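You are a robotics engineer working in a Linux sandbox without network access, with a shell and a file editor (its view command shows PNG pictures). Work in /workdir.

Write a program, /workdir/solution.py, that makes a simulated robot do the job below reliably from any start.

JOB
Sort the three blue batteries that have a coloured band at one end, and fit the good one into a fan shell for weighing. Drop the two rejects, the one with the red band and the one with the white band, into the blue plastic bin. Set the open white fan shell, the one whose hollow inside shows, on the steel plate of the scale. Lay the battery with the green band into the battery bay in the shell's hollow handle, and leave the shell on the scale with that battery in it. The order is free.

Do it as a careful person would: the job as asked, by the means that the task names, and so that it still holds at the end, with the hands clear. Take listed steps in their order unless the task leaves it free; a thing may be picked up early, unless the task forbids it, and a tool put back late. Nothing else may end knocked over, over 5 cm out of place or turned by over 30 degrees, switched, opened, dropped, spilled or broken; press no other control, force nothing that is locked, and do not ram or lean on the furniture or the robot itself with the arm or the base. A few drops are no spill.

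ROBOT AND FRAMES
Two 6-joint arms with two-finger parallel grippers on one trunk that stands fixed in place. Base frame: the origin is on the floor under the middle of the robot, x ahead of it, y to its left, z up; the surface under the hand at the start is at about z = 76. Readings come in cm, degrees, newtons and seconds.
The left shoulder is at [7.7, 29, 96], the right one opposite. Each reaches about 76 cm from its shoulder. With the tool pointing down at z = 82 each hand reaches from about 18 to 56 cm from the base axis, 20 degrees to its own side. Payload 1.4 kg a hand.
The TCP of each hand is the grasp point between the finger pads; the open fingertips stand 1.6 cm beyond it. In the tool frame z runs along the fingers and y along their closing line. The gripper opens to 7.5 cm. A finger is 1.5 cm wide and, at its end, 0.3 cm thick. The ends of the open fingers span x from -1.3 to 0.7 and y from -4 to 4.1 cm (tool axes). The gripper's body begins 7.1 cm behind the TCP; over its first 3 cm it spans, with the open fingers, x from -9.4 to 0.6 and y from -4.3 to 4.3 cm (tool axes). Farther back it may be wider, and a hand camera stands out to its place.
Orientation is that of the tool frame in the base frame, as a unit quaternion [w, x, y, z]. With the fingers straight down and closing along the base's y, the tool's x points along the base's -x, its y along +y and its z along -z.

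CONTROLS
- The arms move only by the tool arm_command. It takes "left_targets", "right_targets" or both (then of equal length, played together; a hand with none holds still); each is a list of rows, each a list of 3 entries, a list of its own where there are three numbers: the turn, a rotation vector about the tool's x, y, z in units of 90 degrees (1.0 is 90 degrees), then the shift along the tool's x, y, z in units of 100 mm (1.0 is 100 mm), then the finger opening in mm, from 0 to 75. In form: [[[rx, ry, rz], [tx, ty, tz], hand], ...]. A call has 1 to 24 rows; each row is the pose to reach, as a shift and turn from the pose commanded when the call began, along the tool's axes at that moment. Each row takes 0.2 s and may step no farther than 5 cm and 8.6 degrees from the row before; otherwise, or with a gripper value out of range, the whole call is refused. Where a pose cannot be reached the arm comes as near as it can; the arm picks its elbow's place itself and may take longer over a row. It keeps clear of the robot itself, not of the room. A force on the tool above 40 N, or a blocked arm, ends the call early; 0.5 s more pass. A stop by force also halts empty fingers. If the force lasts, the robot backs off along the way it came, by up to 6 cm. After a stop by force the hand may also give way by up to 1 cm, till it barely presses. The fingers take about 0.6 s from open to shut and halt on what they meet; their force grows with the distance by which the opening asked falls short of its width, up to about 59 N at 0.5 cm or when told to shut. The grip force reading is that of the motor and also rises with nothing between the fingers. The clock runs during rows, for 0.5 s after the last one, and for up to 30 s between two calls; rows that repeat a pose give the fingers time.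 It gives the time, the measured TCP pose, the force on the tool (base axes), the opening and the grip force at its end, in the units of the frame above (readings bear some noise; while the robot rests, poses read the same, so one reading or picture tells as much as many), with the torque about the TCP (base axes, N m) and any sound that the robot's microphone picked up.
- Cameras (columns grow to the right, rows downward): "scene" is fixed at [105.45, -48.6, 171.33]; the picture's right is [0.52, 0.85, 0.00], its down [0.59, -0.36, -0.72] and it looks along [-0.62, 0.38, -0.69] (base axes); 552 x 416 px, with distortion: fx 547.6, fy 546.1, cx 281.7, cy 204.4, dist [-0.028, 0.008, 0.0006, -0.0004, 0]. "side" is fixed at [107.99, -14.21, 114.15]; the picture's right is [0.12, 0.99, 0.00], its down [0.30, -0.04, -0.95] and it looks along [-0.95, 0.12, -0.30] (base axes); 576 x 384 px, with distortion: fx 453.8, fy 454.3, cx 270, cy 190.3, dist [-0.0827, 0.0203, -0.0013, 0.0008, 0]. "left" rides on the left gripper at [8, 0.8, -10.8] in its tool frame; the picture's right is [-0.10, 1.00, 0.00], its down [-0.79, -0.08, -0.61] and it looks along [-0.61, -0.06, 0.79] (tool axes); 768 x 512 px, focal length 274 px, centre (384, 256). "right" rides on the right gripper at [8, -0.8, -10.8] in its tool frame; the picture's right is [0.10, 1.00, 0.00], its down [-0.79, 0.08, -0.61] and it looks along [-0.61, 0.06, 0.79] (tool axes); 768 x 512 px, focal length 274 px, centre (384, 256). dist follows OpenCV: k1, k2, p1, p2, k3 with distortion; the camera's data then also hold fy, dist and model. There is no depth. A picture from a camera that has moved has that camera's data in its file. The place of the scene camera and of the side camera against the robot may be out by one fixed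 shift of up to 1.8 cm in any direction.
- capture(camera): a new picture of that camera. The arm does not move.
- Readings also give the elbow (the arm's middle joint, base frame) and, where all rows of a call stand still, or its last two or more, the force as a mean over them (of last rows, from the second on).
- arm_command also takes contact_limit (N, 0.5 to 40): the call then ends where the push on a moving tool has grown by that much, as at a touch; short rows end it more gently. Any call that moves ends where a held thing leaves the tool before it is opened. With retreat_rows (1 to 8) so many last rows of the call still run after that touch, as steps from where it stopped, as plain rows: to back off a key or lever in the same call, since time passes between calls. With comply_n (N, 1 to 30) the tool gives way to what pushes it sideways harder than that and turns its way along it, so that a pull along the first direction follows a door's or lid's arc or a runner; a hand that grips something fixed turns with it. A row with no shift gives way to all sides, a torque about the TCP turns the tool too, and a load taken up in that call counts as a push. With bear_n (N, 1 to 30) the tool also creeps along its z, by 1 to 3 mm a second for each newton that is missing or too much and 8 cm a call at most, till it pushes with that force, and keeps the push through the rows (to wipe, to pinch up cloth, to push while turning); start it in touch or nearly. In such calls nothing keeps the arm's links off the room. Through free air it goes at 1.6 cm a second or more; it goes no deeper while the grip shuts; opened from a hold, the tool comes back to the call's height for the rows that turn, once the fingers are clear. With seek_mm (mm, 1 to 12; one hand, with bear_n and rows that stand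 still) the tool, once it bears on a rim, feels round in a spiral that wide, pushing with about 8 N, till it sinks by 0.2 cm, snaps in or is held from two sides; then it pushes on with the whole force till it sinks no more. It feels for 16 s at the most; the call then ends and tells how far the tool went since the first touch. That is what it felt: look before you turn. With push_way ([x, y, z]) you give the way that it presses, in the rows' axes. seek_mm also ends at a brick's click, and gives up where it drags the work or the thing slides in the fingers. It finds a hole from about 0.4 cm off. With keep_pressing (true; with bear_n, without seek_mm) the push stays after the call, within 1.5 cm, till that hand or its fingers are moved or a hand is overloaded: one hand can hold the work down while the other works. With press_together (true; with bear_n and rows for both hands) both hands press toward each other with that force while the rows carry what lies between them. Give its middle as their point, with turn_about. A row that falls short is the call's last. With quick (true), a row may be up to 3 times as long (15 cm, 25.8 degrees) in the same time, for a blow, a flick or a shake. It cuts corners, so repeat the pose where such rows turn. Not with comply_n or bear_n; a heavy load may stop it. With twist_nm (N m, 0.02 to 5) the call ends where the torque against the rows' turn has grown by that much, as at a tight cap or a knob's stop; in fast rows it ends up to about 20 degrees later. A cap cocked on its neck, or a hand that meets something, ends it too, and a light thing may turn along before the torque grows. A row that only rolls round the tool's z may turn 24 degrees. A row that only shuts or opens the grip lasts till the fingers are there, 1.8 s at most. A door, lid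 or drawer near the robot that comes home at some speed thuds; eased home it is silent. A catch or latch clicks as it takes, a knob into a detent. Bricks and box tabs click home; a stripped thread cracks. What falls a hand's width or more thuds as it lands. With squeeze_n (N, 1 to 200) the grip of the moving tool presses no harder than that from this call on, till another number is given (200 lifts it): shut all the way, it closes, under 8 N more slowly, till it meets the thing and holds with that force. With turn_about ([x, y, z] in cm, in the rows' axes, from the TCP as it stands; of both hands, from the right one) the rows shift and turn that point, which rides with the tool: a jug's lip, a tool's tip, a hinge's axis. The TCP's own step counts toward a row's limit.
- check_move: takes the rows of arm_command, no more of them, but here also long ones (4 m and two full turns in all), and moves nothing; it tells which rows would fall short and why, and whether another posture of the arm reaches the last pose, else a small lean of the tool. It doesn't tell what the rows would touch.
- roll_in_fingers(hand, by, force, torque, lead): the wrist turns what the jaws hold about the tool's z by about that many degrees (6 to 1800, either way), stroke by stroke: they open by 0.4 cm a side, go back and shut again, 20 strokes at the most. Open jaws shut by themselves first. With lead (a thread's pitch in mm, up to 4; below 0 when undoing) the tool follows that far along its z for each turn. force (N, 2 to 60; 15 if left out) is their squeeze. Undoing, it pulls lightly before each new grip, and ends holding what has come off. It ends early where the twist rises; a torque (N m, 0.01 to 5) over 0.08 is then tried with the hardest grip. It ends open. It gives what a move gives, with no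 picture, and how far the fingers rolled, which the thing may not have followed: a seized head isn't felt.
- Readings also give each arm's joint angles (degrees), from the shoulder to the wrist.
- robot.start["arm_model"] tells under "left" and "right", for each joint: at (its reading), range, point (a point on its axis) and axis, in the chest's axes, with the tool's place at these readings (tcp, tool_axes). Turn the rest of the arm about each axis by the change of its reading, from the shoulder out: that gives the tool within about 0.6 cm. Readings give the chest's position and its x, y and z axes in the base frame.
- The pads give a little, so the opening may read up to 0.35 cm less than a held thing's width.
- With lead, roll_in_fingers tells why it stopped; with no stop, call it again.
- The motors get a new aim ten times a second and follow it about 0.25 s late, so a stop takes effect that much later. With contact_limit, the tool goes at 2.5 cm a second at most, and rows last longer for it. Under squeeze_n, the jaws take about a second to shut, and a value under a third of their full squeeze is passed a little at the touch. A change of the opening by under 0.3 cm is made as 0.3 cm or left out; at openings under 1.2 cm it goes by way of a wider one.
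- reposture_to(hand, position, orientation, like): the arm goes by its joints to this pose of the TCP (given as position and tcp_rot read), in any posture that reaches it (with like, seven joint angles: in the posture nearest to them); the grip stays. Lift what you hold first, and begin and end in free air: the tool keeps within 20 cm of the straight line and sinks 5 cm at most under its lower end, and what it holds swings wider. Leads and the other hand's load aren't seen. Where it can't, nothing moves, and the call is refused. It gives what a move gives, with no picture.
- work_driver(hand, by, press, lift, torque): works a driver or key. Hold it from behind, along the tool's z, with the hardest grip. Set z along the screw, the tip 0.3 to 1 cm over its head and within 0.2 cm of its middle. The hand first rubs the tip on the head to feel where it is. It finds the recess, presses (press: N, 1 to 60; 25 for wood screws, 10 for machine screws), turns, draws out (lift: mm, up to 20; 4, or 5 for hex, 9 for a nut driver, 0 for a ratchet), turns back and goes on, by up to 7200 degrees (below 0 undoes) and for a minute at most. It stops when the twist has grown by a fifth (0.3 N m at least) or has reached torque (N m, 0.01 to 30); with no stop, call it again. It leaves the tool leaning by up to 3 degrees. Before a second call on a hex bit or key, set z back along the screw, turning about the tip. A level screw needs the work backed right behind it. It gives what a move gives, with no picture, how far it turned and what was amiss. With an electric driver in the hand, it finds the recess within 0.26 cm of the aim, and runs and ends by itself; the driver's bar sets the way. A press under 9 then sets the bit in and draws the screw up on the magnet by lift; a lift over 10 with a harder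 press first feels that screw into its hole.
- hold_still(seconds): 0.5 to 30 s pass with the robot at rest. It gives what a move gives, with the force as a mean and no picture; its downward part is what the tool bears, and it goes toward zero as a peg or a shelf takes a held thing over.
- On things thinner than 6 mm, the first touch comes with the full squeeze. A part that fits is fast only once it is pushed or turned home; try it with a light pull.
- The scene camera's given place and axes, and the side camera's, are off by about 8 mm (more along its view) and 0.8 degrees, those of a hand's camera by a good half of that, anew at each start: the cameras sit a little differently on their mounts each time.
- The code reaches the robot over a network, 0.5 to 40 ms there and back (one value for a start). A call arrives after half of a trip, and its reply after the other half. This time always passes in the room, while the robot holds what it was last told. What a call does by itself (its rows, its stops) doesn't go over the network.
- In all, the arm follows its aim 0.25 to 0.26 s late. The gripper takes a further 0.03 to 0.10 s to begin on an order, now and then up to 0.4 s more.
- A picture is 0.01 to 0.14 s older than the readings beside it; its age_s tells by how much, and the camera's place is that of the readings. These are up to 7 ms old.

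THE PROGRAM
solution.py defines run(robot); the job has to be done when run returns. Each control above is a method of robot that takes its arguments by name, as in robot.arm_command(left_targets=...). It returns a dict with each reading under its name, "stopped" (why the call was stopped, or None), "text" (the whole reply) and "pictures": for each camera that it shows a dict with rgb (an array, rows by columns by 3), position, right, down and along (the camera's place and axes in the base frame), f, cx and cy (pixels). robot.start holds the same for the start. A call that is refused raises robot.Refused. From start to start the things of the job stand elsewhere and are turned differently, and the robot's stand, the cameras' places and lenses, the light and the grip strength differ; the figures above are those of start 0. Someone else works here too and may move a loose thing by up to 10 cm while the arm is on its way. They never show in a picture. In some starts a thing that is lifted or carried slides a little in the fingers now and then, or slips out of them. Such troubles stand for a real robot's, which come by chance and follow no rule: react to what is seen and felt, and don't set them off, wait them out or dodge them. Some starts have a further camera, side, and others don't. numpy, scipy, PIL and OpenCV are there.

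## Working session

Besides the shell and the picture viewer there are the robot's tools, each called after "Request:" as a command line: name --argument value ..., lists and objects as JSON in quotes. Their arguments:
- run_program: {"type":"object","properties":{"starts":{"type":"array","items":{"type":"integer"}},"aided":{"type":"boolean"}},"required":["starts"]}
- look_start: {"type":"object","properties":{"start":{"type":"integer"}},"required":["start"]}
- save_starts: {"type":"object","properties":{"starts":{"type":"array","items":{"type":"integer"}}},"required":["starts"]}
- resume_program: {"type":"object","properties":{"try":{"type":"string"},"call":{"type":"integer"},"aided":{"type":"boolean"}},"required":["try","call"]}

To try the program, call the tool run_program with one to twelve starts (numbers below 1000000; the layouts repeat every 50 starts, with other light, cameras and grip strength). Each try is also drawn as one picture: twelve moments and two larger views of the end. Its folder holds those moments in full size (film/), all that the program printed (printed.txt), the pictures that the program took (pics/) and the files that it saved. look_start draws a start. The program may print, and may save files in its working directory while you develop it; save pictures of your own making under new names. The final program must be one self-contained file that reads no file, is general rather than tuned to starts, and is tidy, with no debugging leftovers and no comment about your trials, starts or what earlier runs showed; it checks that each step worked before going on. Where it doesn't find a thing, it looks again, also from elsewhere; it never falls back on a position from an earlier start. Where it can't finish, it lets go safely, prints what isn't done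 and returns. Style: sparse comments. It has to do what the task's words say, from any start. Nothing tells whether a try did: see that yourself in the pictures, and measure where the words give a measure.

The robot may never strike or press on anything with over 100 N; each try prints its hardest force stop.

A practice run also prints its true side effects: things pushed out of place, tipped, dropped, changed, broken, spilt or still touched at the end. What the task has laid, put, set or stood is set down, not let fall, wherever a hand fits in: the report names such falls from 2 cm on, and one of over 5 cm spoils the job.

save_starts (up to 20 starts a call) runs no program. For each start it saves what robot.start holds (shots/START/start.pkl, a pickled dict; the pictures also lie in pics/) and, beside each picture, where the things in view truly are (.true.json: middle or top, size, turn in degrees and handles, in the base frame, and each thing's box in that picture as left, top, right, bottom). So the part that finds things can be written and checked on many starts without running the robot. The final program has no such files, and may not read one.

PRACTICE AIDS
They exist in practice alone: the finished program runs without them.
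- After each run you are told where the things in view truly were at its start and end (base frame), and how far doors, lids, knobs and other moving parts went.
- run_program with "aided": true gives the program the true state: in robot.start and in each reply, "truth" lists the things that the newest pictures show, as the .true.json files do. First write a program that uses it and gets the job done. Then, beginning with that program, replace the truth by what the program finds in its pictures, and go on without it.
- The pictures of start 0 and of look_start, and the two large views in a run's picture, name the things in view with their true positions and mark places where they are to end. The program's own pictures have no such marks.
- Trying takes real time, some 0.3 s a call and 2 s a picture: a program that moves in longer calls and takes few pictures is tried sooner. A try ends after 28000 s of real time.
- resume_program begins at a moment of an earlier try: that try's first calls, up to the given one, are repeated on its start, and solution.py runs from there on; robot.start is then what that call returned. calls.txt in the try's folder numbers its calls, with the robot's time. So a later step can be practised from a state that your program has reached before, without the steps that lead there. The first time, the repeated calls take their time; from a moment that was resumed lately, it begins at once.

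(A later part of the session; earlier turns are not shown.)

View /workdir/dev/a.png

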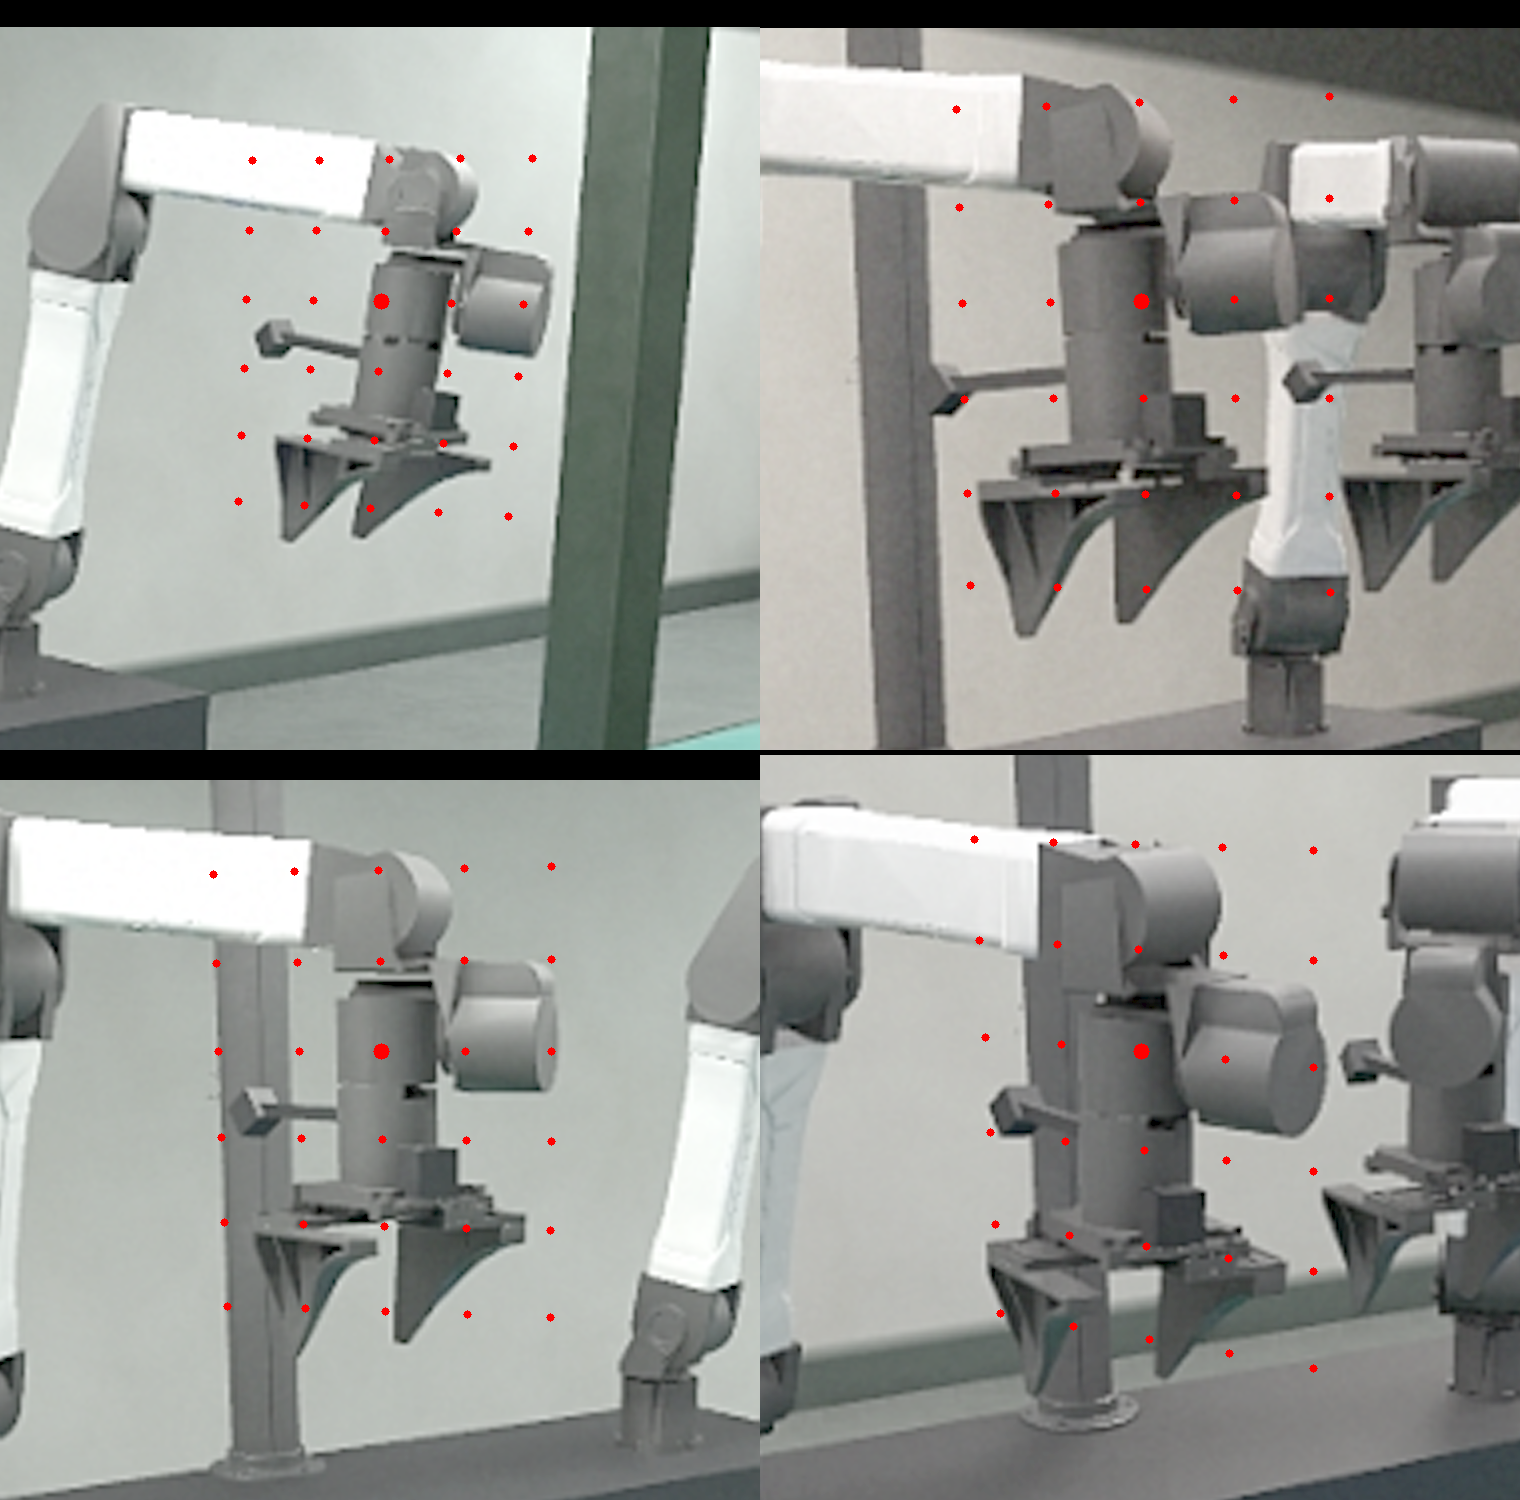

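```bash
cd /workdir/dev; wc -l *.py; cat build.sh; cat p1_see.py
```

```text
   51 ba.py
   92 base.py
   24 bintune.py
   32 camerr.py
   27 col.py
   41 evalsee.py
   17 fing.py
   26 fing2.py
   64 fing3.py
   14 mont.py
   20 ov.py
  435 p1_see.py
  142 p2_arm.py
  403 p3_job.py
   16 plan0.py
    9 post.py
   19 probe.py
   37 rim.py
   11 sheet.py
   14 summ.py
   62 trace.py
   17 wrist.py
   10 zoom.py
 1583 total
#!/bin/bash
# build.sh [dev]: concatenates the parts; "dev" appends the tracer
cd /workdir
{ cat dev/p1_see.py; grep -v BUILD-SKIP dev/p2_arm.py; grep -v BUILD-SKIP dev/p3_job.py; [ "$1" = dev ] && cat dev/trace.py; } > solution.py
python3 -c "import ast;ast.parse(open('/workdir/solution.py').read())" && wc -l solution.py
"""Bin the two rejected batteries, set the fan shell on the scale and lay the good battery in it.

Lengths are in cm and angles in degrees; a pose is a 4 x 4 matrix in the base frame.
"""
from itertools import product

import cv2
import numpy as np
from scipy.ndimage import gaussian_filter1d, map_coordinates
from scipy.spatial.transform import Rotation

TABLE = 76.0
BENCH = (14.0, 76.0, -48.0, 48.0)
COLOURS = ("red", "white", "green")

# Battery: origin in its middle, x toward the lead.
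RADIUS, HALF_LENGTH, BAND = 0.9, 3.4, (-3.1, -2.05)

# Shell: origin under its middle, x toward the head.
HUB = np.array([6.96, 0.56, 2.6])
RIM_WIRE_SIDE = np.array([(-9.4, -0.17, 1.77), (-8.5, 0.55, 1.86), (-7.5, 1.21, 1.97), (-6.0, 1.96, 2.14),
                          (-5.0, 2.29, 2.25), (-4.0, 2.49, 2.31), (-2.5, 2.64, 2.36), (-1.0, 2.77, 2.4),
                          (1.5, 2.99, 2.48), (3.7, 3.11, 2.53)])
RIM_PLAIN_SIDE = np.array([(-0.4, -1.65, 2.39), (-2.5, -1.44, 2.33), (-4.0, -1.31, 2.28), (-5.0, -1.32, 2.22),
                           (-6.0, -1.45, 2.11), (-7.5, -1.91, 1.94), (-8.5, -2.35, 1.85), (-9.4, -2.86, 1.75)])
COVER_EDGE = np.array([(3.83, 3.0, 2.6), (3.44, 0.5, 2.6), (3.06, -0.5, 2.6), (2.1, -1.05, 2.6), (0.8, -1.39, 2.6)])
BAY = np.array([-0.8, 0.6, 1.1])
RAIL_TOP = 1.18

# Scale: x away from the display. Bin: x along its length.
SCALE_SIZE, PAN_MIDDLE = np.array([22.0, 17.0, 1.8]), 1.8
BIN_SIZE = np.array([16.6, 12.2, 6.6])

# A finger's outline as the hand camera sees it, in the tool frame with y from its pad: up its back, down its far edge.
FINGER = np.array([(0.6, 2.6, -6.3), (0.67, 2.43, -5.37), (0.6, 0.77, -1.22), (0.62, 0.25, 1.5), (0.5, 0.13, 1.58),
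                   (-0.4, 0.0, 1.5), (-1.7, 0.02, 0.3), (-4.96, 0.22, -3.5), (-7.5, 0.35, -6.3)])
FINGERTIP = 1.6


def turn(x=0.0, y=0.0, z=0.0):
    return Rotation.from_rotvec([x, y, z], degrees=True).as_matrix()


def turn_between(a, b):
    return Rotation.from_matrix(a[:3, :3].T @ b[:3, :3]).as_rotvec(degrees=True)


def pose(position=(0, 0, 0), axes=None):
    matrix = np.eye(4)
    matrix[:3, 3] = position
    if axes is not None:
        matrix[:3, :3] = axes
    return matrix


def flat(x, y, z, yaw):
    return pose((x, y, z), turn(z=yaw))


def raised(frame, height):
    return pose((0, 0, height)) @ frame


def backed(tool, distance):
    return tool @ pose((0, 0, -distance))


def apply(frame, points):
    return np.asarray(points, float) @ frame[:3, :3].T + frame[:3, 3]


def inverse(frame):
    return np.linalg.inv(frame)


def yaw_of(frame):
    return np.degrees(np.arctan2(frame[1, 0], frame[0, 0]))


def wrap(angle):
    return (angle + 180) % 360 - 180


def apart(a, b):
    return np.linalg.norm(a[:2, 3] - b[:2, 3])


def arc(centre, radius, start, end, count):
    angles = np.radians(np.linspace(start, end, count))
    return np.asarray(centre) + radius * np.column_stack([np.cos(angles), np.sin(angles), 0 * angles])


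def rounded_box(length, width, radius, z):
    corners = [(1, 1), (-1, 1), (-1, -1), (1, -1)]
    return np.vstack([arc((a * (length / 2 - radius), b * (width / 2 - radius), z), radius, 90 * i, 90 * i + 90, 4)
                      for i, (a, b) in enumerate(corners)])


def grid(xs, ys):
    return np.array(list(product(xs, ys)), float)


def on_finger(points, gap, side):
    return np.asarray(points) * (1, side, 1) + (0, side * gap / 2, 0)


class View:
    """One picture with its camera and its colour maps."""

    def __init__(self, picture, tool=None, gap=None):
        axes = np.column_stack([picture["right"], picture["down"], picture["along"]])
        self.camera = pose(picture["position"], Rotation.from_matrix(axes).as_matrix())
        self.tool, self.gap = tool, gap
        self.focal = np.array([picture["f"], picture.get("fy", picture["f"])])
        self.centre = np.array([picture["cx"], picture["cy"]])
        self.distortion = list(picture.get("dist", (0, 0)))[:2]
        rgb = cv2.GaussianBlur(picture["rgb"].astype(np.float32) / 255, (0, 0), 0.7)
        hue, saturation, value = cv2.split(cv2.cvtColor(rgb, cv2.COLOR_RGB2HSV))
        mat = (hue > 155) & (hue < 188) & (saturation > 0.4) & (value > 0.15)
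        if mat.sum() > 2000:
            _, green, blue = np.median(rgb[mat], axis=0)
            rgb = rgb * np.float32([0.45 / green, 0.45 / green, 0.41 / blue])
        hue, saturation, value = cv2.split(cv2.cvtColor(rgb, cv2.COLOR_RGB2HSV))
        red, green, blue = cv2.split(rgb)
        self.darkness = 1 - np.sqrt(value)
        self.brightness = rgb.min(axis=2)
        self.blueness = (blue - green) / (blue + green + 0.05)
        self.greyness = np.minimum((red - green) / (red + green + 0.05), 0) + 1
        vivid = (saturation > 0.45) & (value > 0.15)
        self.masks = {
            "blue": vivid & (hue > 190) & (hue < 217),
            "bin": vivid & (hue > 214) & (hue < 250),
            "red": vivid & ((hue < 18) | (hue > 335)),
            "green": (saturation > 0.35) & (value > 0.12) & (hue > 85) & (hue < 153),
            "white": (saturation < 0.33) & (value > 0.45),
            "grey": saturation < 0.33,
            "mat": (saturation > 0.35) & (hue > 150) & (hue < 190),
        }
        self.hidden = np.zeros(value.shape, np.uint8)
        self.found = {}

    def mount(self, shift):
        """Move a hand camera by this shift in the tool frame, and blank out the gripper."""
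        self.camera = pose(self.tool[:3, :3] @ shift) @ self.camera
        for side in (-1, 1):
            self.hide(self.project(apply(self.tool, on_finger(FINGER, self.gap, side))))
        self.hide(self.project(apply(self.tool, [(0.6, -30, -6), (0.6, 30, -6), (0.6, 30, -16), (0.6, -30, -16)])))

    def batteries(self, z, colour):
        if z not in self.found:
            self.found[z] = find_batteries(self, z)
        return [guess for name, guess in self.found[z].items() if name == colour]

    def hide(self, outline):
        outline = np.rint(outline).astype(np.int32)
        cv2.fillPoly(self.hidden, [outline], 1)
        cv2.polylines(self.hidden, [outline], True, 1, 4)

    def hide_body(self, points):
        self.hide(cv2.convexHull(self.project(points).astype(np.float32))[:, 0])

    def project(self, points):
        local = apply(inverse(self.camera), points)
        xy = local[..., :2] / np.maximum(local[..., 2:], 0.5)
        r2 = np.minimum((xy ** 2).sum(axis=-1, keepdims=True), 2)
        return self.centre + self.focal * xy * (1 + self.distortion[0] * r2 + self.distortion[1] * r2 ** 2)

    def sample(self, image, pixels, outside=0.0):
        return map_coordinates(np.asarray(image, np.float32), [pixels[..., 1], pixels[..., 0]], order=1, cval=outside)

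    def visible(self, pixels):
        return self.sample(self.hidden, pixels, outside=1) < 0.01

    def pixels_per_cm(self, point):
        return self.focal[0] / max(apply(inverse(self.camera), point)[2], 1)


class Plan:
    """A view redrawn from straight above at one height, for trying shapes at many places and turns."""

    def __init__(self, view, z, step):
        self.view, self.z, self.step = view, z, step
        self.xs, self.ys = np.arange(*BENCH[:2], step), np.arange(*BENCH[2:], step)
        x, y = np.meshgrid(self.xs, self.ys, indexing="ij")
        self.pixels = view.project(np.dstack([x, y, np.full_like(x, z)]))
        self.seen = view.visible(self.pixels)

    def map(self, image):
        return self.view.sample(image, self.pixels) * self.seen

    def under(self, image, cells, yaws, shape):
        """Values of a map under a shape, indexed by cell, yaw and point of the shape."""
        turned = np.array([np.asarray(shape)[:, :2] @ turn(z=yaw)[:2, :2].T for yaw in yaws])
        offsets = np.rint(turned / self.step).astype(np.int32)
        pad = np.abs(offsets).max()
        padded = np.pad(image, pad)
        stride = np.array([padded.shape[1], 1], np.int32)
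        return padded.ravel()[((cells + pad) @ stride)[:, None, None] + offsets @ stride]

    def peaks(self, score, cells, yaws, least, spacing, count):
        """The best (x, y, yaw, score), no two nearer than spacing."""
        found, best = [], score.max(axis=1)
        while len(found) < count and len(best) and best.max() > least:
            i = best.argmax()
            found.append((self.xs[cells[i, 0]], self.ys[cells[i, 1]], yaws[score[i].argmax()], best[i]))
            best[np.linalg.norm(cells - cells[i], axis=1) * self.step < spacing] = -1
        return found


def along_line(line, spacing=0.3):
    """Edge points of a level polyline that has the bright side on its left: place, tangent, way to the dark side."""
    lengths = np.r_[0, np.cumsum(np.linalg.norm(np.diff(line, axis=0), axis=1))]
    stations = np.linspace(0, lengths[-1], max(2, int(lengths[-1] / spacing) + 1))
    points = np.column_stack([np.interp(stations, lengths, column) for column in line.T])
    tangents = np.diff(points, axis=0)
    return np.stack([(points[1:] + points[:-1]) / 2, tangents, np.cross(tangents, (0, 0, 1))], axis=1)


def shell_edges():
    lines = [RIM_WIRE_SIDE, COVER_EDGE, RIM_PLAIN_SIDE,
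             np.vstack([(0.2, -1.85, 2.6), arc(HUB, 2.8, -90, 90, 19), (4.0, 3.28, 2.6)])]
    for start in (15, 105, 195, 285):
        vent = np.vstack([arc(HUB, 1.53, start + 60, start, 5), arc(HUB, 0.63, start, start + 60, 3)])
        lines.append(np.vstack([vent, vent[:1]]))
    return np.vstack([along_line(line) for line in lines])


SHELL_EDGES = shell_edges()


def battery_edges(view, frame):
    """The borders of the blue sleeve as this view sees them."""
    eye = apply(inverse(frame), view.camera[:3, 3])
    facing, limb = np.arctan2(eye[2], eye[1]), np.arccos(RADIUS / max(np.hypot(eye[1], eye[2]), 1))
    axis = np.array([1.0, 0, 0])
    radial = lambda angle: np.array([0, np.cos(angle), np.sin(angle)])
    edges = [(x * axis + RADIUS * radial(a), axis, radial(a))
             for a in (facing - limb, facing + limb) for x in np.linspace(BAND[1] + 0.25, HALF_LENGTH - 0.4, 14)]
    end_shows = eye[0] > HALF_LENGTH
    for a in facing + np.linspace(-0.9, 0.9, 9):
        edges.append((BAND[1] * axis + RADIUS * radial(a), radial(a + np.pi / 2), -axis))
        edges.append(((HALF_LENGTH - 0.03) * axis + (RADIUS - 0.03) * radial(a + np.pi * end_shows),
                      radial(a + np.pi / 2), axis))
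    return np.array(edges)


def around(line, centre, spacing):
    edges = along_line(line, spacing)
    edges[:, 2] = edges[:, 0] - centre
    return edges


def finger_edges(view, frame):
    return np.vstack([around(on_finger(FINGER[1:-1], view.gap, side), on_finger((-1, 0.2, -2), view.gap, side), 0.2)
                      for side in (-1, 1)])


def silhouette_edges(corners):
    """Edge finder for a convex body."""
    def edges(view, frame):
        order = cv2.convexHull(view.project(apply(frame, corners)).astype(np.float32), returnPoints=False).ravel()
        return around(corners[np.r_[order, order[0]]], corners.mean(axis=0), 0.6)
    return edges


SCALE_CORNERS = np.vstack([rounded_box(22, 17, 2, 1.8), rounded_box(21.6, 16.6, 2, 1.3)])
BIN_CORNERS = np.vstack([rounded_box(15.9, 12.4, 1, 6.6), rounded_box(15.9, 12.4, 1, 5.9), rounded_box(14, 10.4, 0.6, 0)])

# For each kind of thing: the map that falls off at its edges, the least step there, and its edge finder.
MODELS = {
    "fingers": ("darkness", 0.02, finger_edges),
    "battery": ("blueness", 0.025, battery_edges),
    "shell": ("brightness", 0.025, lambda view, frame: SHELL_EDGES),
    "scale": ("greyness", 0.04, silhouette_edges(SCALE_CORNERS)),
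    "bin": ("blueness", 0.04, silhouette_edges(BIN_CORNERS)),
}


def fit_edges(view, kind, place, spread, reach):
    """Fit the parameters of place(), which have this spread about zero, to the edges in the picture.

    Returns them with the share of the model in view and the share of that which lies on an edge.
    """
    feature, least, edges = MODELS[kind]
    spread = np.asarray(spread, float)
    x = np.zeros(len(spread))
    for share in (1, 1, 0.6, 0.35, 0.2, 0, 0):
        frame = place(x)
        points, tangents, outward = edges(view, frame).transpose(1, 0, 2)
        pixels = view.project(apply(frame, points))
        normals = (view.project(apply(frame, points + 0.05 * tangents)) - pixels)[:, ::-1] * (1, -1)
        normals /= np.linalg.norm(normals, axis=1, keepdims=True) + 1e-9
        away = view.project(apply(frame, points + 0.05 * outward)) - pixels
        normals *= np.sign((normals * away).sum(axis=1, keepdims=True))
        span = max(share * reach * view.pixels_per_cm(frame[:3, 3]), 3)
        steps = np.arange(-span - 2, span + 2.01, 0.25)
        probes = pixels[:, None] + steps[:, None] * normals[:, None]
        fall = -4 * gaussian_filter1d(view.sample(getattr(view, feature), probes), 2.5, axis=1, order=1, mode="nearest")
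        clear = view.visible(probes)
        fall[cv2.dilate((~clear).astype(np.uint8), np.ones((1, 13))) > 0] = 0
        best = (fall * np.exp(-0.5 * (steps / span) ** 2)).argmax(axis=1)
        seen = clear[:, len(steps) // 2]
        hit = seen & (fall[np.arange(len(best)), best] > least)
        offsets = steps[best][hit]
        if hit.sum() < 8:
            return x, seen.mean(), 0.0
        slopes = np.column_stack([
            ((view.project(apply(place(x + 1e-3 * step), points[hit])) - pixels[hit]) * normals[hit]).sum(axis=1) * 1e3
            for step in np.eye(len(x))])
        change = np.zeros(len(x))
        for scale in (span, span / 2, span / 3, span / 3):
            weights = 1 / (1 + ((offsets - slopes @ change) / scale) ** 2) ** 2 / (span / 2.5) ** 2
            change = np.linalg.solve(slopes.T @ (weights[:, None] * slopes) + np.diag(spread ** -2),
                                     slopes.T @ (weights * offsets) - x / spread ** 2)
        x = x + change
    return x, seen.mean(), (np.abs(offsets) < 1.5).sum() / seen.sum()


class Sighting:
    """A thing lying level, fitted together with the tilt and height error of the camera."""

    def __init__(self, view, kind, guess, reach=0.9, height_spread=0.4):
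        pivot = pose((guess if view.tool is None else view.tool)[:3, 3])
        tilt_spread = 0.8 if view.tool is None else 3.0
        level = lambda x: pose(guess[:3, 3] + x[:3], turn(z=yaw_of(guess) + x[3]))
        place = lambda x: pivot @ pose(axes=turn(x[4], x[5])) @ inverse(pivot) @ level(x)
        x, self.shown, self.support = fit_edges(view, kind, place, (3, 3, height_spread, 20, tilt_spread, tilt_spread), reach)
        self.pose, self.as_seen, self.tilt = level(x), place(x), turn(x[4], x[5])

    def tool_for(self, frame):
        """The readings at which the tool truly has this pose."""
        return pose(frame[:3, 3], self.tilt @ frame[:3, :3])


def fit_free(view, kind, guesses, spread):
    """The best pose near any of the guesses, with its share in view and its support."""
    fits = []
    for guess in guesses:
        place = lambda x: guess @ pose(x[:3], turn(*x[3:]))
        x, shown, support = fit_edges(view, kind, place, spread, 0.7)
        fits.append((place(x), shown, support))
    return max(fits, key=lambda fit: fit[2] * fit[1] ** 0.3)


def shows_band(view, frame, colour):
    eye = apply(inverse(frame), view.camera[:3, 3])
    angles = np.arctan2(eye[2], eye[1]) + np.linspace(-0.7, 0.7, 7)
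    points = [(x, RADIUS * np.cos(a), RADIUS * np.sin(a)) for x in (-2.8, -2.55, -2.3) for a in angles]
    pixels = view.project(apply(frame, points))
    seen = view.visible(pixels)
    return seen.sum() >= 4 and view.sample(view.masks["grey" if colour == "white" else colour], pixels[seen]).mean() > 0.3


def find_batteries(view, z=TABLE, in_bin=False):
    """Rough poses, by colour, of the blue bodies that have a band at one end."""
    plan = Plan(view, z + 1.5, 0.25)
    blue = plan.map(view.masks["blue"] | (view.masks["bin"] & in_bin))
    cells, yaws = np.argwhere(cv2.blur(blue, (3, 3)) > 0.4), np.arange(0, 360, 10)
    mean = lambda image, shape: plan.under(image, cells, yaws, shape).mean(axis=2)
    body = mean(blue, grid((-1.5, -0.5, 0.5, 1.5, 2.6), (-0.4, 0, 0.4)))
    if not in_bin:
        body -= 0.7 * mean(blue, grid((-1, 1, 2.5), (-2.3, 2.3)))
    candidates = []
    for colour in COLOURS:
        band = plan.map(view.masks[colour])
        score = mean(band, grid((-2.8, -2.4), (-0.45, 0, 0.45)))
        score -= 0.8 * mean(band, [(-4.4, -0.8), (-4.4, 0.8), (-2.6, -2), (-2.6, 2), (-3.8, -1.8), (-3.8, 1.8)])
        candidates += [(peak, colour) for peak in plan.peaks(np.maximum(body, 0) * score, cells, yaws, 0.42, 3, 2)]
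    found = {}
    for (x, y, yaw, _), colour in sorted(candidates, key=lambda candidate: -candidate[0][3]):
        guess = flat(x, y, z + RADIUS, yaw)
        if colour not in found and all(apart(guess, other) > 1.5 for other in found.values()):
            found[colour] = guess
    return found


def find_shell(view, z=TABLE):
    """Rough poses of a white head with dark vents that has a handle."""
    plan = Plan(view, z + 2.5, 0.2)
    bright = cv2.GaussianBlur(plan.map(view.brightness), (0, 0), 0.8)
    cells = np.argwhere(cv2.blur(plan.map(view.masks["white"]), (15, 15)) > 0.3)
    ring = np.sort(plan.under(bright, cells, [0], arc((0, 0, 0), 2.1, 0, 330, 12)), axis=2)[..., 2]
    vents = plan.under(bright, cells, [0], arc((0, 0, 0), 1.1, 0, 345, 24)).mean(axis=2)
    body = plan.map(~(view.masks["mat"] | view.masks["green"]) & (view.brightness > 0.12))
    middle = np.array([(-8.6, -0.9), (-7.5, -0.3), (-6, 0.3), (-4, 0.6), (-2, 0.6), (0, 0.6), (2, 0.6)]) - HUB[:2]
    inside = np.vstack([middle - (0, 1.1), middle, middle + (0, 1.1)])
    outside = np.vstack([middle - (0, 3.2), middle + (0, 3.2)])
    hollow = np.array([(3.1, 2.3), (2.9, 1.3), (2.8, 0.3), (2.3, -0.5)]) - HUB[:2]
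    yaws, guesses = np.arange(0, 360, 3), []
    for x, y, _, _ in plan.peaks((ring - vents) / (ring + 0.2), cells, [0], 0.1, 3, 3):
        cell = np.rint((np.array([[x, y]]) - BENCH[::2]) / plan.step).astype(int)
        mean = lambda image, shape: plan.under(image, cell, yaws, shape).mean(axis=2)[0]
        cover = mean(bright, hollow + (1.4, 0))
        score = 2 * mean(body, inside) - 0.7 * mean(body, outside) + (cover - mean(bright, hollow)) / (cover + 0.1)
        guesses.append(flat(x, y, z, yaws[gaussian_filter1d(score, 1, mode="wrap").argmax()]) @ pose((-HUB[0], -HUB[1], 0)))
    return guesses


def find_box(view, mask, size, height, yaws):
    """Rough poses of a rectangle of one colour that stands on the mat."""
    plan = Plan(view, TABLE + height, 1.0)
    colour, mat = (plan.map(view.masks[name]) + 0.4 * ~plan.seen for name in (mask, "mat"))
    cells = np.argwhere(cv2.blur(colour, (7, 7)) > 0.45)
    inside = grid(np.linspace(-1, 1, 7), np.linspace(-1, 1, 5)) * (size[:2] / 2 - 1)
    margin = along_line(rounded_box(size[0] + 3, size[1] + 3, 2, 0)[np.r_[0:16, 0]], 3)[:, 0]
    score = plan.under(colour, cells, yaws, inside).mean(axis=2) + 0.6 * plan.under(mat, cells, yaws, margin).mean(axis=2)
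    return [flat(x, y, TABLE, yaw) for x, y, yaw, _ in plan.peaks(score, cells, yaws, 0.85, 8, 1)]


def find_post(views):
    """The foot of the dark column that stands out most from what lies beside and before it."""
    spots = grid(np.arange(44, 76), np.arange(-60, 60))
    feet = np.column_stack([spots, np.full(len(spots), TABLE)])
    columns = feet + np.arange(2, 30, 2)[:, None, None] * (0, 0, 1)
    score = np.zeros(len(spots))
    for view in views:
        def dark(points):
            pixels = view.project(points)
            return np.where(view.visible(pixels), view.sample(view.darkness, pixels), np.nan)
        ray = (feet - view.camera[:3, 3]) * (1, 1, 0)
        ray /= np.linalg.norm(ray, axis=1, keepdims=True)
        across = np.cross(ray, (0, 0, 1))
        beside = np.fmax(dark(columns - 5 * across), dark(columns + 5 * across))
        step = np.clip(np.minimum(dark(columns - across), dark(columns + across)) - beside, -0.15, 0.15)
        foot = np.mean([dark(feet + k * ray) - dark(feet - (k + 4) * ray) for k in (-1, 0, 1, 2)], axis=0)
        evidence = np.nansum(step, axis=0) / np.maximum(np.isfinite(step).sum(axis=0), 8)
        evidence += 0.5 * np.nan_to_num(np.clip(foot, -0.2, 0.2))
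        score += evidence if view.tool is None else 0.7 * evidence
    return flat(*spots[score.argmax()], TABLE, 0)


def camera_shift(view):
    """How far a hand camera sits from its given place, judged by where it sees the fingers, or None."""
    x, _, support = fit_edges(view, "fingers", lambda x: view.tool @ pose(x), (0.5, 0.5, 0.5), 1.2)
    return -x if support > 0.7 else None
```

```bash
cd /workdir/dev; cat p2_arm.py; cat trace.py
```

```text
from p1_see import *  # BUILD-SKIP


# Arm: where its first axis meets the shoulder's height, its links, and the wrist's centre in the tool frame.
SHOULDER = {"left": (6.0, 30.0, 96.0), "right": (6.0, -30.0, 96.0)}
SHOULDER_OFFSET, UPPER_ARM, FOREARM, WRIST_LINK, ELBOW_OFFSET = 2.0, 26.4, 25.23, 7.4, 13.77
WRIST = np.array([-4.33, 0.0, -16.66])
DOWN = np.diag([-1.0, 1.0, -1.0])
WIDE = 7.5


class Setback(Exception):
    """A step did not go as planned."""


def postures(hand, tools):
    """Bearing, reach and height of the wrist from the shoulder, then its pitch, sway and roll."""
    x, y, z = (tools[:, :3, :3] @ WRIST + tools[:, :3, 3] - SHOULDER[hand]).T
    bearing = np.degrees(np.arctan2(y, x))
    wrist = Rotation.from_euler("z", -bearing[:, None], degrees=True) * Rotation.from_matrix(tools[:, :3, :3] @ DOWN)
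    return np.column_stack([bearing, np.hypot(x, y), z, wrist.as_euler("YXZ", degrees=True)])


def tool_in(hand, posture):
    heading = turn(z=posture[0])
    axes = heading @ Rotation.from_euler("YXZ", posture[3:], degrees=True).as_matrix() @ DOWN
    return pose(SHOULDER[hand] + heading @ (posture[1], 0, posture[2]) - axes @ WRIST, axes)


def reserve(hand, tools):
    """About how many degrees each tool pose keeps from the arm's limits."""
    _, reach, height, pitch, sway, roll = postures(hand, tools).T
    out = reach - SHOULDER_OFFSET + WRIST_LINK * np.sin(np.radians(pitch))
    up = height + WRIST_LINK * np.cos(np.radians(pitch))
    span = np.hypot(out, up)
    bend = np.arccos(np.clip((span ** 2 - UPPER_ARM ** 2 - FOREARM ** 2) / (2 * UPPER_ARM * FOREARM), -1, 1))
    lift = np.degrees(np.arctan2(out, up) - np.arctan2(FOREARM * np.sin(bend), UPPER_ARM + FOREARM * np.cos(bend)))
    flex = 180 + pitch - lift - np.degrees(bend) - ELBOW_OFFSET
    return np.min([5 * (UPPER_ARM + FOREARM - span), 118 - abs(roll), 88 - abs(flex), 88 - abs(sway),
                   160 - np.degrees(bend), lift + 88], axis=0)


def block(xs, ys, zs, spacing):
    """Points that fill a box."""
    spans = [np.linspace(low, high, int((high - low) / spacing) + 2) for low, high in (xs, ys, zs)]
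    return np.array(list(product(*spans)))


def fingertips(gap):
    return np.vstack([on_finger(block((-0.45, 0.6), (0, 0.25), (FINGERTIP, FINGERTIP), 2), gap, side) for side in (-1, 1)])


def hand_points(gap):
    """Points over the fingers, the gripper's body, the camera and the wrist, in the tool frame."""
    sections = [block((np.interp(z, (-7.1, 1.6), (-8.4, -0.45)), 0.6), (0, np.interp(z, FINGER[:5, 2], FINGER[:5, 1])), (z, z), 1.5)
                for z in np.linspace(FINGERTIP, -6, 7)]
    finger = np.unique(np.vstack(sections), axis=0)
    return np.vstack([on_finger(finger, gap, -1), on_finger(finger, gap, 1),
                      block((-9.4, 0.6), (-6.5, 6.5), (-10.1, -7.1), 3.1),
                      block((5.8, 10.2), (-2.8, 2.8), (-13, -8.6), 3),
                      block((-8, -0.7), (-3.6, 3.6), (-21, -13), 4.1)])


def route(hand, start, end):
    """Poses from start to end as the joints would swing them, but at an evenly changing height."""
    a, b = postures(hand, np.array([start, end]))
    sweep = np.hypot(np.radians(b[0] - a[0]) * max(a[1], b[1]), np.linalg.norm(b[1:3] - a[1:3]))
    count = int(max(sweep / 3, (np.linalg.norm(b[3:] - a[3:]) + abs(b[0] - a[0]) / 2) / 7)) + 1
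    poses = [tool_in(hand, posture) for posture in np.linspace(a, b, count + 1)]
    for frame, height in zip(poses, np.linspace(start[2, 3], end[2, 3], count + 1)):
        frame[2, 3] = height
    return poses[1:]


class Arm:
    """One arm with its camera, and what it holds."""

    def __init__(self, robot, hand):
        self.robot, self.hand = robot, hand
        self.read(robot.start)
        self.command, self.opening = self.tool, WIDE
        self.camera_shifts = []
        self.load = self.hold = None

    def read(self, reply):
        w, x, y, z = reply[self.hand + "_tcp_rot"]
        self.tool = pose(reply[self.hand + "_position"], Rotation.from_quat([x, y, z, w]).as_matrix())
        self.gap = reply[self.hand + "_finger_gap"]

    def look(self, picture=None):
        view = View(picture or self.robot.capture(camera=self.hand)["pictures"][self.hand], self.tool, self.gap)
        shift = camera_shift(view) if self.gap > WIDE - 0.3 else None
        if shift is not None:
            self.camera_shifts.append(shift)
        view.mount(np.median(self.camera_shifts or [np.zeros(3)], axis=0))
        return view

    def follow(self, poses, stride=4.5, **options):
        path = []
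        for a, b in zip([self.command] + poses, poses):
            shift, rotation = b[:3, 3] - a[:3, 3], turn_between(a, b)
            count = int(max(np.linalg.norm(shift) / stride, np.linalg.norm(rotation) / 8.4)) + 1
            path += [pose(a[:3, 3] + k * shift, a[:3, :3] @ turn(*k * rotation)) for k in np.arange(1, count + 1) / count]
        path.append(path[-1])
        for first in range(0, len(path), 24):
            part = path[first:first + 24]
            rows = [[list(turn_between(self.command, frame) / 90), list(apply(inverse(self.command), frame[:3, 3]) / 10),
                     10.0 * self.opening] for frame in part]
            reply = self.robot.arm_command(**{self.hand + "_targets": rows}, **options)
            self.read(reply)
            self.command = part[-1]
            if reply["stopped"]:
                self.command = self.tool
                raise Setback(f"the {self.hand} arm stopped: {reply['stopped']}")
        if self.miss(self.command) > 3.5:
            self.command = self.tool
            raise Setback(f"the {self.hand} arm fell short")

    def miss(self, target):
        return np.linalg.norm(target[:3, 3] - self.tool[:3, 3])

    def move(self, target, tries=1, tolerance=0.12):
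        """Bring the readings to the target in a straight line, allowing for how far the arm trails its command."""
        for _ in range(tries):
            trail = self.command[:3, 3] - self.tool[:3, 3]
            axes = target[:3, :3] @ self.tool[:3, :3].T @ self.command[:3, :3]
            self.follow([pose(target[:3, 3] + np.clip(trail, (-1, -1, -1.2), (1, 1, 2)), axes)], stride=2)
            if self.miss(target) < tolerance:
                return

    def grip(self, opening, **options):
        self.opening = opening
        self.follow([self.command] * 2, **options)

    def lower_until_borne(self, target):
        """Come down to about the target's height, and no farther than the tool sinks freely."""
        self.move(raised(target, 1.0), tries=3, tolerance=0.2)
        held_up = 0.0
        while held_up < 0.35 and self.tool[2, 3] > target[2, 3] - 1.0:
            before = self.tool[2, 3]
            self.follow([raised(self.command, -0.4)])
            held_up = max(held_up + 0.4 - (before - self.tool[2, 3]), 0) - 0.1 * (self.tool[2, 3] > target[2, 3] + 0.7)


# ---- DEV TRACER ----
import pickle as _pk, time as _tm, traceback as _tb
_T={'n':0,'f':None,'truth':{},'log':[],'t':0,'ev':[]}
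def _w(*a): _T['f'].write('[%d %.0fs] '%(_T['n'],_T['t'])+' '.join(str(x) for x in a)+'\n'); _T['f'].flush()
def _p(F): return '(%.2f %.2f %.2f y%.1f)'%(*F[:3,3],yaw_of(F))
def _r(v,d=2): return np.round(np.asarray(v,float),d).tolist()
class _Rob:
    def __init__(s,r): s.r=r; s.start=r.start; s.Refused=r.Refused; s._keep('start',{},r.start)
    def _keep(s,name,kw,o):
        for t in o.get('truth',[]): _T['truth'][t['name']]=t
        _T['t']=o.get('t',_T['t'])
        q={k:v for k,v in o.items() if k!='pictures'}; q['pictures']={c:{k:v for k,v in p.items() if k!='rgb'} for c,p in o.get('pictures',{}).items()}
        _T['log'].append((name,kw,q))
    def __getattr__(s,name):
        def f(**kw):
            o=getattr(s.r,name)(**kw); _T['n']+=1; s._keep(name,kw,o)
            if o.get('stopped'): _w('STOP',o['stopped'])
            return o
        return f
_TN={'red':'red-ringed battery','white':'white-ringed battery','green':'green-ringed battery','shell':'fan shell','bin':'parts bin','scale':'bench scale'}
def _tr(n):
    t=_T['truth'].get(_TN.get(n)); return '' if not t else 'TRUE %s y%s t%s'%(t['centre'],t['yaw'],t['tilt'])
def _wrap(cls,name,post=None,pre=None):
    g=getattr(cls,name)
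    def f(s,*a,**k):
        if pre: pre(s,*a,**k)
        try: r=g(s,*a,**k)
        except Setback as e:
            if not getattr(e,'said',0): e.said=1; _w('SETBACK in',name,':',e)
            raise
        if post: post(r,s,*a,**k)
        return r
    setattr(cls,name,f)
def _sight(r,s,arm,name,*a,**k):
    _w('  sight',name,_p(r.pose),'sh %.2f su %.2f'%(r.shown,r.support),'tilt',_r(Rotation.from_matrix(r.tilt).as_rotvec(degrees=True)[:2],1),'tool-in',_r(apply(inverse(r.pose),arm.tool[:3,3])),_tr(name))
    _T['ev'].append((_T['n'],arm.hand,kind_of(name),r.as_seen,np.median(arm.camera_shifts or [np.zeros(3)],axis=0),arm.tool,arm.gap))
_wrap(Job,'sight',_sight)
def _hold(r,s,arm,view):
    _w('  hold',arm.load,_r(arm.hold[:3,3]),'x-axis',_r(arm.hold[:3,0]),'z',_r(arm.hold[:3,2]),'gap',arm.gap,'fit',_r(_T.get('ff',0)),_tr(arm.load))
    _T['ev'].append((_T['n'],arm.hand,kind_of(arm.load),view.tool@arm.hold,np.median(arm.camera_shifts or [np.zeros(3)],axis=0),arm.tool,arm.gap))
_wrap(Job,'check_hold',_hold)
_ff=fit_free
def fit_free(*a):
    r=_ff(*a); _T['ff']=r[1:]; return r
def _ang(T):
    z=T[:3,2]; x=T[:3,0]; y=T[:3,1]; return 'lean %.0f side %.0f'%(np.degrees(np.arcsin(-x[2])),np.degrees(np.arcsin(y[2])))
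_wrap(Job,'choose_grasp',lambda r,s,name,*a,**k:_w('grasp',name,r[1].hand,'cost %.1f'%r[0],_p(r[2]),_ang(r[2]),'at',_p(s.things[name])))
_wrap(Job,'travel',lambda r,s,arm,t,*a,**k:_w(' travel',arm.hand,_p(t),_ang(t),'off',_r(arm.tool[:3,3]-t[:3,3],1)))
_wrap(Job,'survey',lambda r,s,v,names,*a,**k:_w('survey',[(n,_p(s.things[n])) for n in names if n not in r],'missing',r))
_wrap(Arm,'move',lambda r,s,t,*a,**k:_w('   move',_p(t),'err',_r(s.tool[:3,3]-t[:3,3]),'trail',_r(s.command[:3,3]-s.tool[:3,3]),'F',_T['log'][-1][2].get(s.hand+'_force')))
_wrap(Arm,'grip',lambda r,s,o,**k:_w('   grip',o,'gap',s.gap))
_wrap(Arm,'lower_until_borne',lambda r,s,t,*a,**k:_w('   borne',_r(s.tool[:3,3]-t[:3,3]),'trail',_r(s.command[:3,3]-s.tool[:3,3])))
for _n in ('pick','bring','discard','weigh_shell','fit_battery','put_aside','search','recover','inspect'):
    if hasattr(Job,_n): _wrap(Job,_n,pre=lambda s,*a,_n=_n,**k:_w('==',_n,*[x for x in a if isinstance(x,(str,list))]))
_run=run
def run(robot):
    _T.update(n=0,f=open('trace.txt','w'),truth={},log=[],ev=[]); t0=_tm.process_time()
    try: _run(_Rob(robot))
    except Exception: _w(_tb.format_exc()); print(_tb.format_exc()[-400:])
    _w('cpu',_tm.process_time()-t0); _pk.dump((_T['log'],_T['ev']),open('log.pkl','wb'))
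```

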